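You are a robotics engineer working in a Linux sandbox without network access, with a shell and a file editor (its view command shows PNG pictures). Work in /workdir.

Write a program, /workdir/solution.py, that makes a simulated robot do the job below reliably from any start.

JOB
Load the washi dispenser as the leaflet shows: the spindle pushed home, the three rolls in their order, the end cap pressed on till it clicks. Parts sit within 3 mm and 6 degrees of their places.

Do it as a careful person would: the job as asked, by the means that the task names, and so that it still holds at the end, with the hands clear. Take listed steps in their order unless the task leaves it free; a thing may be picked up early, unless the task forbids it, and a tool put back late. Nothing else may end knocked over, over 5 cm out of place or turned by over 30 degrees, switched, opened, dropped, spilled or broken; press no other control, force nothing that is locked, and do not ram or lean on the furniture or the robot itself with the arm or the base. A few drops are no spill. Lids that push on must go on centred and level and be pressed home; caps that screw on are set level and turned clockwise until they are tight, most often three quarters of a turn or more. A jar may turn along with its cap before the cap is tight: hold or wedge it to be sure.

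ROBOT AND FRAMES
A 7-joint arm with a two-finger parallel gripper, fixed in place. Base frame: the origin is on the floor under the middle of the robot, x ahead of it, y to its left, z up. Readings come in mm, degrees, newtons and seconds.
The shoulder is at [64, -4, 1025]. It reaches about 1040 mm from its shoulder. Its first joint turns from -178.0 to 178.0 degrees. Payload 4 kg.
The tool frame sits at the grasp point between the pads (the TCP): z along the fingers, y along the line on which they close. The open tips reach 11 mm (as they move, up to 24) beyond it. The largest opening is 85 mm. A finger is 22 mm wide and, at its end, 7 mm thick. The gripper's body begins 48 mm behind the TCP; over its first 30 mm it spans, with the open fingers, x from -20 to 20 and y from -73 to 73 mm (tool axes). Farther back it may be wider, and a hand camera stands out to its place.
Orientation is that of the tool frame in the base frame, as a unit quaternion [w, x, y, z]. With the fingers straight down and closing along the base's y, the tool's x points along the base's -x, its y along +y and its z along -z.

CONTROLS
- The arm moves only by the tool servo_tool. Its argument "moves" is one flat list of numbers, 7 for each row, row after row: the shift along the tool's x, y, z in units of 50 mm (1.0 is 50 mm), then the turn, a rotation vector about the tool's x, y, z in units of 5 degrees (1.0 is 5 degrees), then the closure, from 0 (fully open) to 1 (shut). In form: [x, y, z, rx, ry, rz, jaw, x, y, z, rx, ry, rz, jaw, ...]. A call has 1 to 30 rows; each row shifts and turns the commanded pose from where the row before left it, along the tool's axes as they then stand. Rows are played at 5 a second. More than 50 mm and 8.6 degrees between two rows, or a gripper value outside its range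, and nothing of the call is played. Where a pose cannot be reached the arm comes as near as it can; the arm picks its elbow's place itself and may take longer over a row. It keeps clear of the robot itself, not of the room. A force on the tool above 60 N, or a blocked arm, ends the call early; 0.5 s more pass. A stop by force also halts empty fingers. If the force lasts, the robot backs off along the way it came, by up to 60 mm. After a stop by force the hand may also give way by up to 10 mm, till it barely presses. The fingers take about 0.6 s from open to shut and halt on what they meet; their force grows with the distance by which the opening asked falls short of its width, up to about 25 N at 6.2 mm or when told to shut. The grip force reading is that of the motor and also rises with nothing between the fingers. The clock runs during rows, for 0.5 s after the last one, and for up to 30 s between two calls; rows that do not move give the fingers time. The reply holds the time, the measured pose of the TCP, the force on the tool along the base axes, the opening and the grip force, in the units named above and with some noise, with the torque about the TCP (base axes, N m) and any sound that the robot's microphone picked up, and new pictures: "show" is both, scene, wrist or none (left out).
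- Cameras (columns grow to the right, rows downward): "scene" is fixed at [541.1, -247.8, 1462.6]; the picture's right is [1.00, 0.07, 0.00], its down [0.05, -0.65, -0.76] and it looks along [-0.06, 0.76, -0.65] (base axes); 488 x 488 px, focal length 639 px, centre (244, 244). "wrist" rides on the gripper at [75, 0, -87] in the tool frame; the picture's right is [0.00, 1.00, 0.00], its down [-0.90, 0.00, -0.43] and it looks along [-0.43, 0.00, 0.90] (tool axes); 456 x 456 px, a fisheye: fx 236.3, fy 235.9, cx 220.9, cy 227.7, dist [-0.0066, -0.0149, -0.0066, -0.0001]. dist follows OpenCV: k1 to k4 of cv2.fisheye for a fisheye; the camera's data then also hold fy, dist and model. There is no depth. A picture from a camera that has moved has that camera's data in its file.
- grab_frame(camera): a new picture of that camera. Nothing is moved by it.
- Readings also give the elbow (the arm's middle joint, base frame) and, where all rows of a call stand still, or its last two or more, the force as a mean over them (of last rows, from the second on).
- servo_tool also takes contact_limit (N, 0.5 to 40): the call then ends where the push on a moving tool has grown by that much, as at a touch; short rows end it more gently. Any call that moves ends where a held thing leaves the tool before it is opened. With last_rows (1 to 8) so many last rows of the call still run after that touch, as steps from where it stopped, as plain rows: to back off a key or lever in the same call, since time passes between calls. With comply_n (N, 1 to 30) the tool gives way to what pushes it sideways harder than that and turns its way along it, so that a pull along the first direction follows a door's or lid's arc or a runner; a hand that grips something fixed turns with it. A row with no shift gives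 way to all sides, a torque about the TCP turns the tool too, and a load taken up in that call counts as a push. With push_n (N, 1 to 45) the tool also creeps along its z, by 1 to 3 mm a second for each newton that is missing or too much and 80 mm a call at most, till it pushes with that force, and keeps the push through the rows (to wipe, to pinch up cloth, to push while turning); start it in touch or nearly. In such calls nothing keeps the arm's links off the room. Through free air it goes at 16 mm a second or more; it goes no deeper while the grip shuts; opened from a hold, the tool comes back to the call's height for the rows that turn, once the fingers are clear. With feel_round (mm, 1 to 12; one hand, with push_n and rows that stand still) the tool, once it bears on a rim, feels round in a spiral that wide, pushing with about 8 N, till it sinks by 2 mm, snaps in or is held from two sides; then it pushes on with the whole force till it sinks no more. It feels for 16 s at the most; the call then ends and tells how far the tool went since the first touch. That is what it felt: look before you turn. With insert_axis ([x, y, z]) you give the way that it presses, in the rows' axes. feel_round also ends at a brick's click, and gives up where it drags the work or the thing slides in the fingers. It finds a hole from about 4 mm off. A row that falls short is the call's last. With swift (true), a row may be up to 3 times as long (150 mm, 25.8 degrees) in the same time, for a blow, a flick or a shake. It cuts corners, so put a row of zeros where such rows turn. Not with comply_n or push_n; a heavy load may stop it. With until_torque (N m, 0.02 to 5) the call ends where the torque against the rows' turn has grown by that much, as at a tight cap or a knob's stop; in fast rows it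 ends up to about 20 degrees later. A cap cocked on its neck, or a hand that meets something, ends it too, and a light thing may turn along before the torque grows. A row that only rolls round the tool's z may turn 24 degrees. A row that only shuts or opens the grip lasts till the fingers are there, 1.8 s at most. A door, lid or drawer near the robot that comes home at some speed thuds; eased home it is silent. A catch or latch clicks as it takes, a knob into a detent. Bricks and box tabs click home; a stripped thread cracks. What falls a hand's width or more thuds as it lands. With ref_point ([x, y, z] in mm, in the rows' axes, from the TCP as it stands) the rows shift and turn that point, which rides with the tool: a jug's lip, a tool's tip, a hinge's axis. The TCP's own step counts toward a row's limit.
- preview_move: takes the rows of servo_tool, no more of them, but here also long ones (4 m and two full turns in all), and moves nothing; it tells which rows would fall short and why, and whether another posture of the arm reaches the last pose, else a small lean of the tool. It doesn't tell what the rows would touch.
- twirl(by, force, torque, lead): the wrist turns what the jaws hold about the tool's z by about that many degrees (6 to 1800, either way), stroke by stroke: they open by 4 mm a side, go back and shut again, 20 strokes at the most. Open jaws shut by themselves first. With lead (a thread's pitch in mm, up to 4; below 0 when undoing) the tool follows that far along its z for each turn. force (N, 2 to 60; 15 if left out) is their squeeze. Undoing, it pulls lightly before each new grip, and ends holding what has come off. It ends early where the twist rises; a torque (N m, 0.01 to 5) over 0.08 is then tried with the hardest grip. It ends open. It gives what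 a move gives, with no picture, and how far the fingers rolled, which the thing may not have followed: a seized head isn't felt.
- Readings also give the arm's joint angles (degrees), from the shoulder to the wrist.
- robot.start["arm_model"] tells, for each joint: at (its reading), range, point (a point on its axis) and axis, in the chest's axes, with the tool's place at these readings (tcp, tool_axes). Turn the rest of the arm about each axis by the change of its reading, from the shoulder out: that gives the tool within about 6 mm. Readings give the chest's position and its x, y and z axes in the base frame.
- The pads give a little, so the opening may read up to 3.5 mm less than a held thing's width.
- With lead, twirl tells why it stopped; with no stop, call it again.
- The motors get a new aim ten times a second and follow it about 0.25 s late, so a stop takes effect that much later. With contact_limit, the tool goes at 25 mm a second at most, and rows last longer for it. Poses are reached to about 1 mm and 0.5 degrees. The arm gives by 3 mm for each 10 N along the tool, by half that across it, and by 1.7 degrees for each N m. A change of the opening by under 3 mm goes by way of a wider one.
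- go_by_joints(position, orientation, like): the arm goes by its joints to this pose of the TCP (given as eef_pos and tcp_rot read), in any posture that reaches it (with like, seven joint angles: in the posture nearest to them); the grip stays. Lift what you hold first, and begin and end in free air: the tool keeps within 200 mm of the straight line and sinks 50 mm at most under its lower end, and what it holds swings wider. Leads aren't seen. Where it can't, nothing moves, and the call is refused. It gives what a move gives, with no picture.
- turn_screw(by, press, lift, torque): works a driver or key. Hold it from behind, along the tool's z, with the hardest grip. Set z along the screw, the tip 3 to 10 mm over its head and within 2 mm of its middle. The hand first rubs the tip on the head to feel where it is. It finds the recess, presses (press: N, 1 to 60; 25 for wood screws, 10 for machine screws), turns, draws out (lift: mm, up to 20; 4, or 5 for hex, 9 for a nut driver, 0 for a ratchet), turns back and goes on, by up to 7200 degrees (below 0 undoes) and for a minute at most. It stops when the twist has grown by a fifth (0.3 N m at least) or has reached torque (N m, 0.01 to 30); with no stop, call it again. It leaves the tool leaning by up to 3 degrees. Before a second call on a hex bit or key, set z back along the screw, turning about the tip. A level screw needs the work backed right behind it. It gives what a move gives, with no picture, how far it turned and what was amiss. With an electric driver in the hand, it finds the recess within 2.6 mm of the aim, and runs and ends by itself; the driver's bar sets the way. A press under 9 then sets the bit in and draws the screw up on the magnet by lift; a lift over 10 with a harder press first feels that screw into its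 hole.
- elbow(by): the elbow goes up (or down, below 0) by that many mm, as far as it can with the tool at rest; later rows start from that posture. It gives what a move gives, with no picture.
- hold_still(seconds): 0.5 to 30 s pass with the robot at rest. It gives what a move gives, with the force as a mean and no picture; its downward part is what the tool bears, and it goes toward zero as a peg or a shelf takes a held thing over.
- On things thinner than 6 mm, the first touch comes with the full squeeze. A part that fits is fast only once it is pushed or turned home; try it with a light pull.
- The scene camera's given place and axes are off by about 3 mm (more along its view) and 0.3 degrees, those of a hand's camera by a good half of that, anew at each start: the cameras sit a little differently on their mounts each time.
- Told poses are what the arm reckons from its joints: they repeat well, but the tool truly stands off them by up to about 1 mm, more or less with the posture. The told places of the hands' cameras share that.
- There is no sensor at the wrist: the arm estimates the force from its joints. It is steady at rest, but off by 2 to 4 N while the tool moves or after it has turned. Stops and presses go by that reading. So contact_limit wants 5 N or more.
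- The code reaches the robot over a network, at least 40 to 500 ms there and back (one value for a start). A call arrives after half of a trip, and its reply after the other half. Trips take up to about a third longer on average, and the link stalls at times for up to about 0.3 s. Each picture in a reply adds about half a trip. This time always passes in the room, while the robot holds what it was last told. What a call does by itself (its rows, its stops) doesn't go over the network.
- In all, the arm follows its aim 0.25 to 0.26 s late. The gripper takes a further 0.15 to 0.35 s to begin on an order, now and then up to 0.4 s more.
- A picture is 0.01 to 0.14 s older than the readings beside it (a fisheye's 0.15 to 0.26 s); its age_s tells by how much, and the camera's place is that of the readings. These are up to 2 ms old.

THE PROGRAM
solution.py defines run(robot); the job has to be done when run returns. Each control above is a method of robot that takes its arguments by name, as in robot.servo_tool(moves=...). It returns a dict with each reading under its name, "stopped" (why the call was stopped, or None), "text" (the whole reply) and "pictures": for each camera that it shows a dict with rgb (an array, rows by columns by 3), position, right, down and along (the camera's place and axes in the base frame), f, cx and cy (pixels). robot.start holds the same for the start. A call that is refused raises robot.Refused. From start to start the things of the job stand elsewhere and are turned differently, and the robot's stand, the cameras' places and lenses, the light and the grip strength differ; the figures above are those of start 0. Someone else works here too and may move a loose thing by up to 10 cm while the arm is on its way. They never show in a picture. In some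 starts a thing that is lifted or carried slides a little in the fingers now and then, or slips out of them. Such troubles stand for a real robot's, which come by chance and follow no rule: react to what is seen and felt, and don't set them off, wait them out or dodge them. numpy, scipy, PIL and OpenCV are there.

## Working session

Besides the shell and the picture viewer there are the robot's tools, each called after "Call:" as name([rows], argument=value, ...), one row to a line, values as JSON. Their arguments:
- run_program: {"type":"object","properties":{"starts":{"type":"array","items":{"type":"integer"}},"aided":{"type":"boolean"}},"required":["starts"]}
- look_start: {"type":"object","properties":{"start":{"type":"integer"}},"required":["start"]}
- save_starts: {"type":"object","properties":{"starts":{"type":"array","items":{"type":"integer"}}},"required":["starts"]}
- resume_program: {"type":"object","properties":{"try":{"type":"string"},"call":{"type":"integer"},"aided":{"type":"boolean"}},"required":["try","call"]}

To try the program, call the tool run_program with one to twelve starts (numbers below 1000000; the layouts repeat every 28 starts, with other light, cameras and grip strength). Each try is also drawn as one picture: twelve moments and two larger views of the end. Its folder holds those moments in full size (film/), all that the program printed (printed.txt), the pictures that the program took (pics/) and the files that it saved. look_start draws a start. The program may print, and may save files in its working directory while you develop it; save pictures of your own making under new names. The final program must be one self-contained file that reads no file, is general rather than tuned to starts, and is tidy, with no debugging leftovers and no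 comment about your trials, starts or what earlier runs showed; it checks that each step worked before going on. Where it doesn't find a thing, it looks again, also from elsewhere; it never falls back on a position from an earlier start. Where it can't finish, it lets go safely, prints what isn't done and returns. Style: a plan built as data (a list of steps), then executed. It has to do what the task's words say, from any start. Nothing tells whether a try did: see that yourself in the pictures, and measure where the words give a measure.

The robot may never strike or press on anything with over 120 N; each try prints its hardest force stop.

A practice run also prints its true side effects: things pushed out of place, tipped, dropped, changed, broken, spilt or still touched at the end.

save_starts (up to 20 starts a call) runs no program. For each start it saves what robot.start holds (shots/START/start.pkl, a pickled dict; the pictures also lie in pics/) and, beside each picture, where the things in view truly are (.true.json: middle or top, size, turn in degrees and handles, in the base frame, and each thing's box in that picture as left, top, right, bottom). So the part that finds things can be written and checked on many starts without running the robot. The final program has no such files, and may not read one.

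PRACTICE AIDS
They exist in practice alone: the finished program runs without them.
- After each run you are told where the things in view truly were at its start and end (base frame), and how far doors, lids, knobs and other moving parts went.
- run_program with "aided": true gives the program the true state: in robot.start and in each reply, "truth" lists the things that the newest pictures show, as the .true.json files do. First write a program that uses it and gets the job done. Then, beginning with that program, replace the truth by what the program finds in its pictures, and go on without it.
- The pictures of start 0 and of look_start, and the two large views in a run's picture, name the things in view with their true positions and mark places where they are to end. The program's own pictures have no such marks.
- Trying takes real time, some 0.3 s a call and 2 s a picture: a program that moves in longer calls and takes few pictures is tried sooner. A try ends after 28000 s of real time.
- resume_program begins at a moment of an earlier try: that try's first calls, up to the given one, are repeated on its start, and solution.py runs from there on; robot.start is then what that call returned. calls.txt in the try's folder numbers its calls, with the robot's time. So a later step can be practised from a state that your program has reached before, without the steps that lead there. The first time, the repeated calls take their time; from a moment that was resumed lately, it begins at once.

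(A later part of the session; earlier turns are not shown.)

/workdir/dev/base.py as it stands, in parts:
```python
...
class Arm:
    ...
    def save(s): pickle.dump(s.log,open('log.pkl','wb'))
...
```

View /workdir/v/c6032.png

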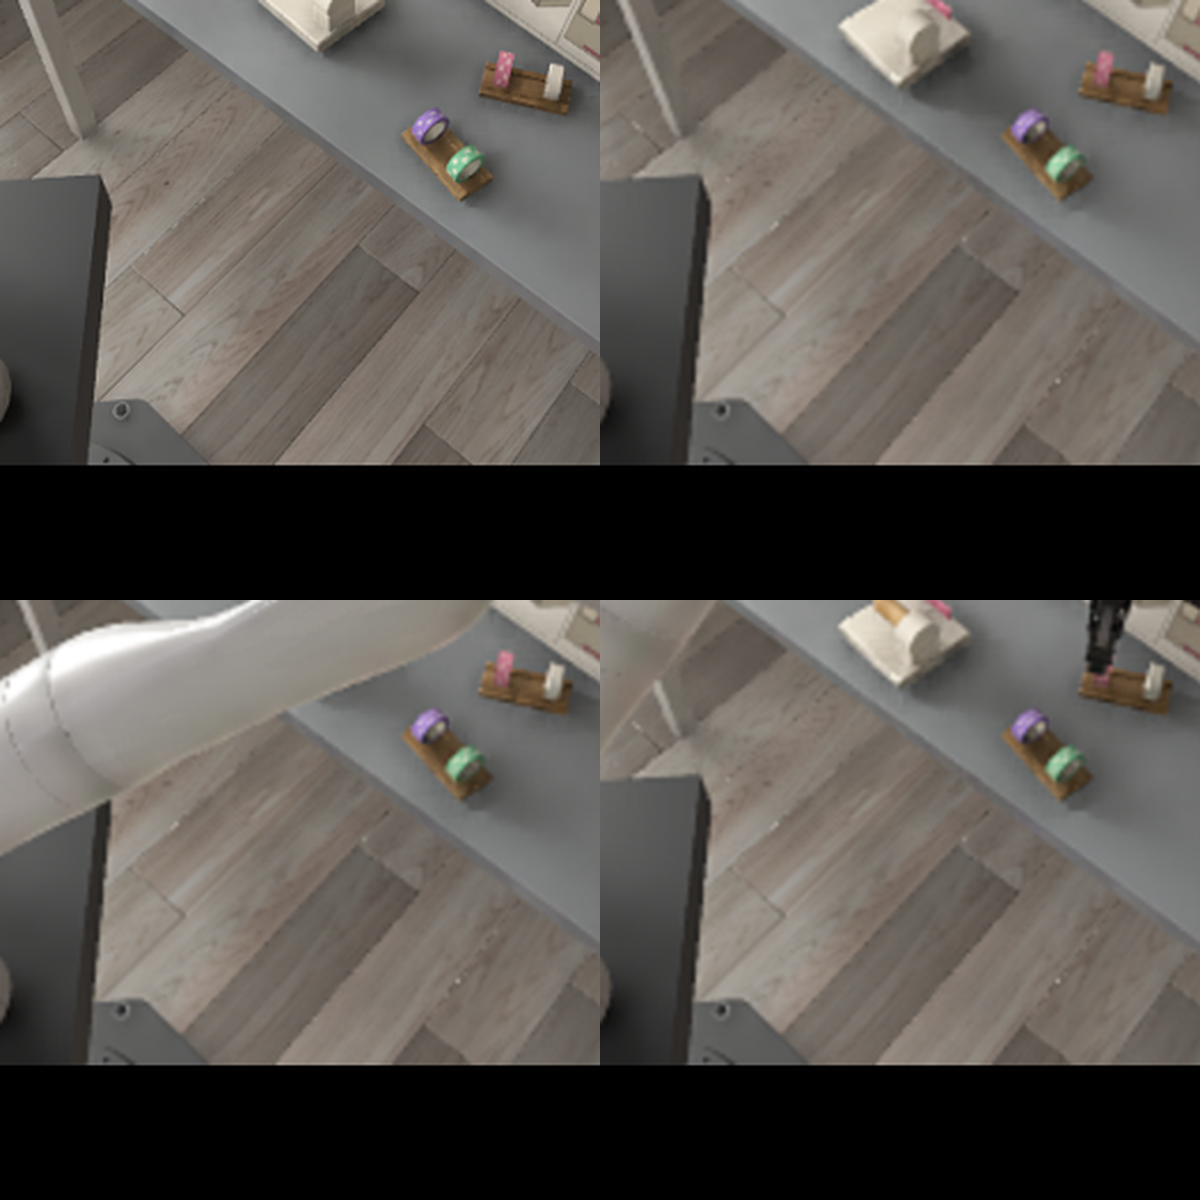

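View /workdir/runs/037_start6033/film.png

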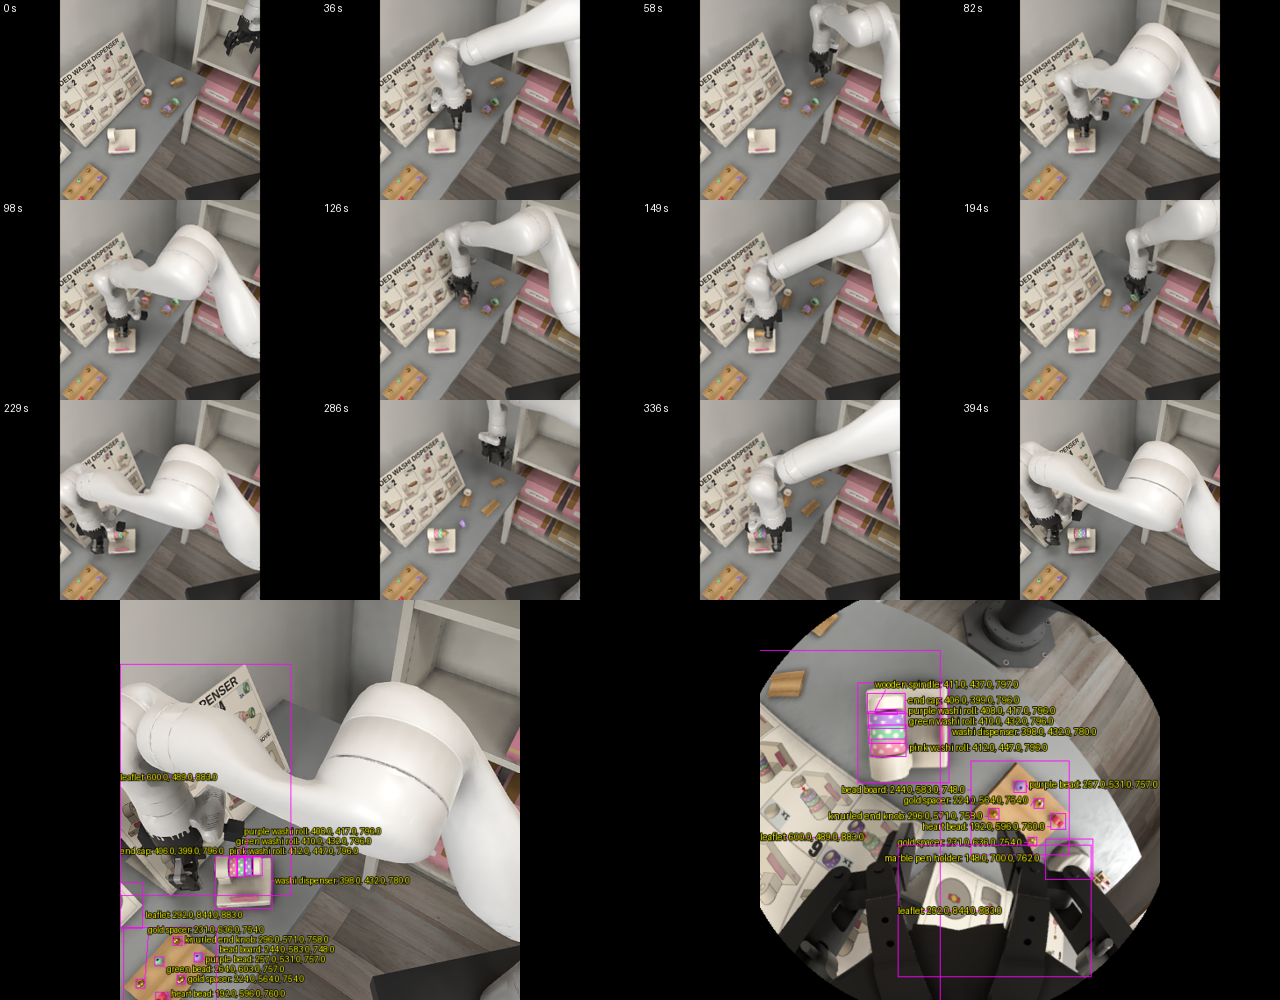

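```bash
cd /workdir && python -c "
from PIL import Image, ImageDraw
import glob
W=Image.new('RGB',(1600,1200))
for k,d in enumerate(sorted(glob.glob('runs/037_start*'))):
    f=sorted(glob.glob(d+'/pics/*wrist*.png'))[-1]
    im=Image.open(f).convert('RGB').crop((100,50,360,310)).resize((400,400),Image.LANCZOS)
    ImageDraw.Draw(im).text((5,5),d[-4:],fill=(255,255,0))
    W.paste(im,((k%4)*400,(k//4)*400))
W.save('v/end037.png')
"; for d in runs/037_start*; do cmp -s $d/solution.py solution.py && echo "$d same: $(tr '\n' '|' < $d/printed.txt | cut -c1-200)"; done; grep -n -i -E "truth|open\(|pickle|imread|imwrite|\.save\(" solution.py
```

```text
runs/037_start6026 same: The dispenser is loaded.|
runs/037_start6027 same: The dispenser is loaded.|
runs/037_start6028 same: The dispenser is loaded.|
runs/037_start6029 same: The dispenser is loaded.|
runs/037_start6030 same: pink roll: it is 2.8 mm off its place|The dispenser is loaded.|
runs/037_start6031 same: The dispenser is loaded.|
runs/037_start6032 same: The dispenser is loaded.|
runs/037_start6033 same: purple roll: the arm did not get there (stopped in row 15: the held thing left the tool; the commanded pose is now the measured one)|The dispenser is loaded.|
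runs/037_start6034 same: The dispenser is loaded.|
runs/037_start6035 same: The dispenser is loaded.|
runs/037_start6036 same: The dispenser is loaded.|
runs/037_start6037 same: The dispenser is loaded.|
```

View /workdir/v/end037.png

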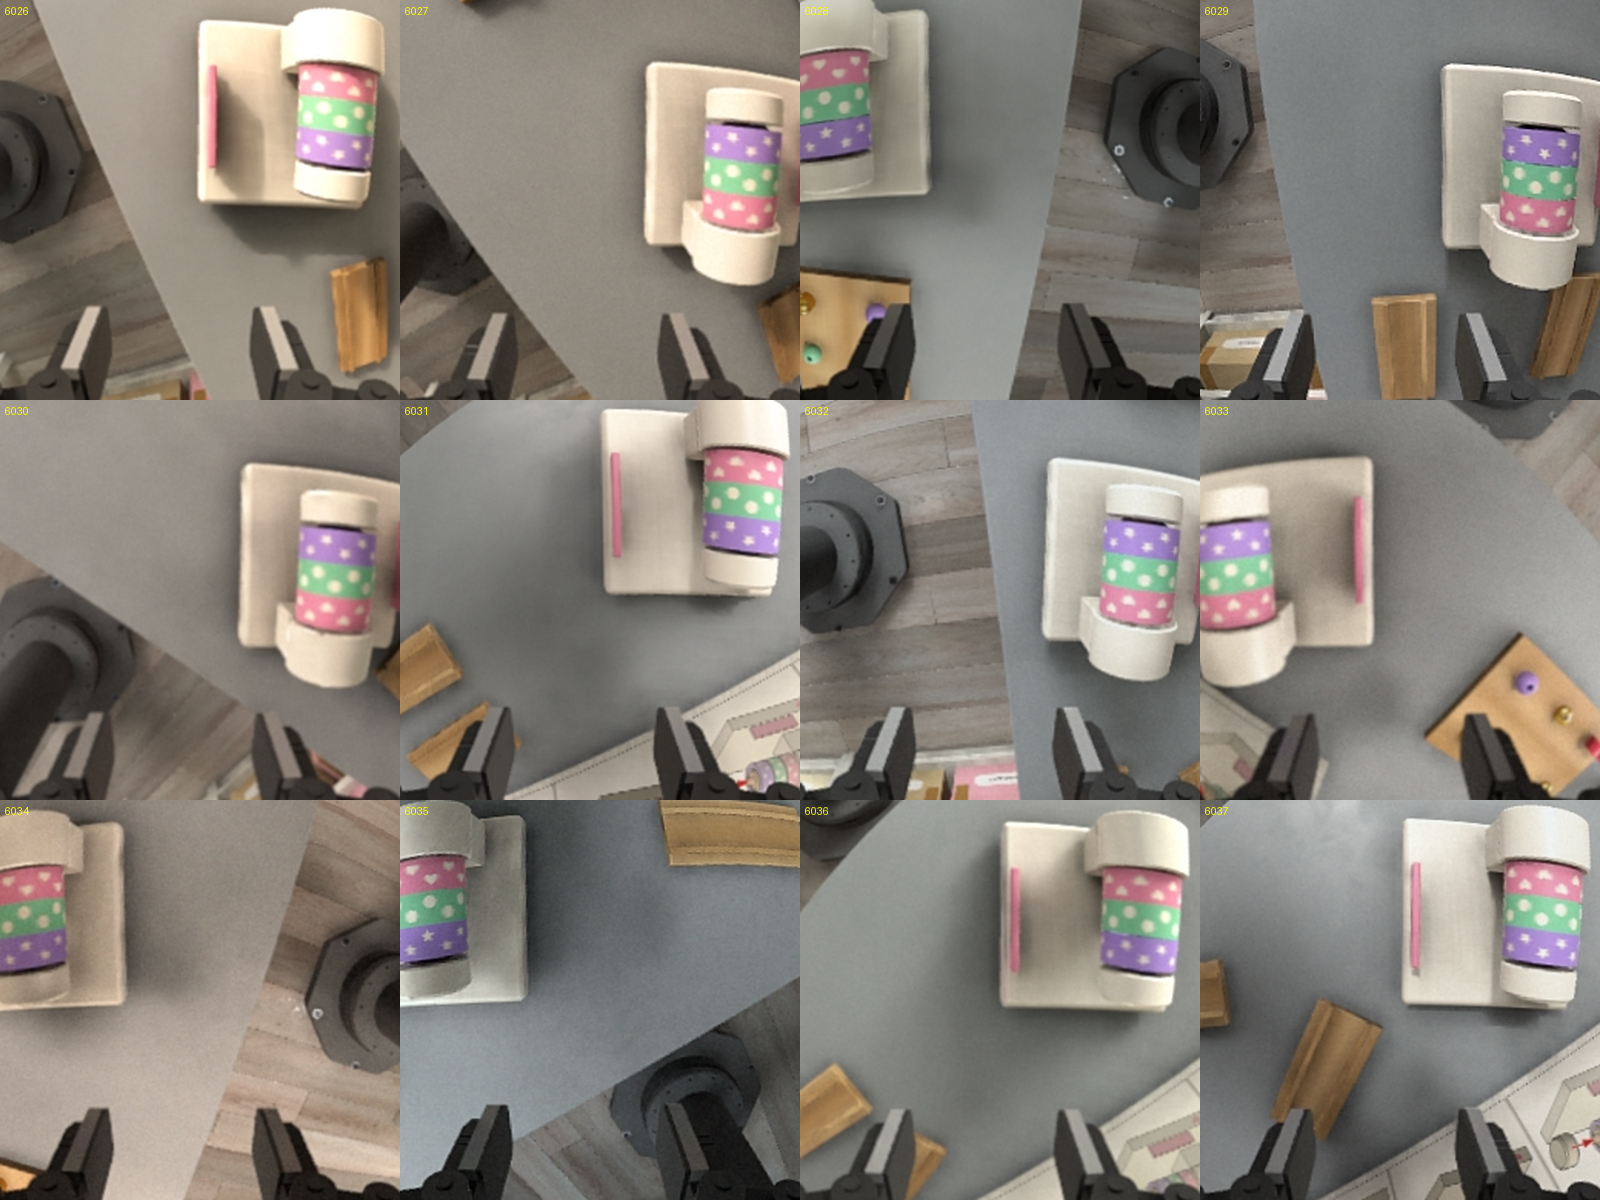

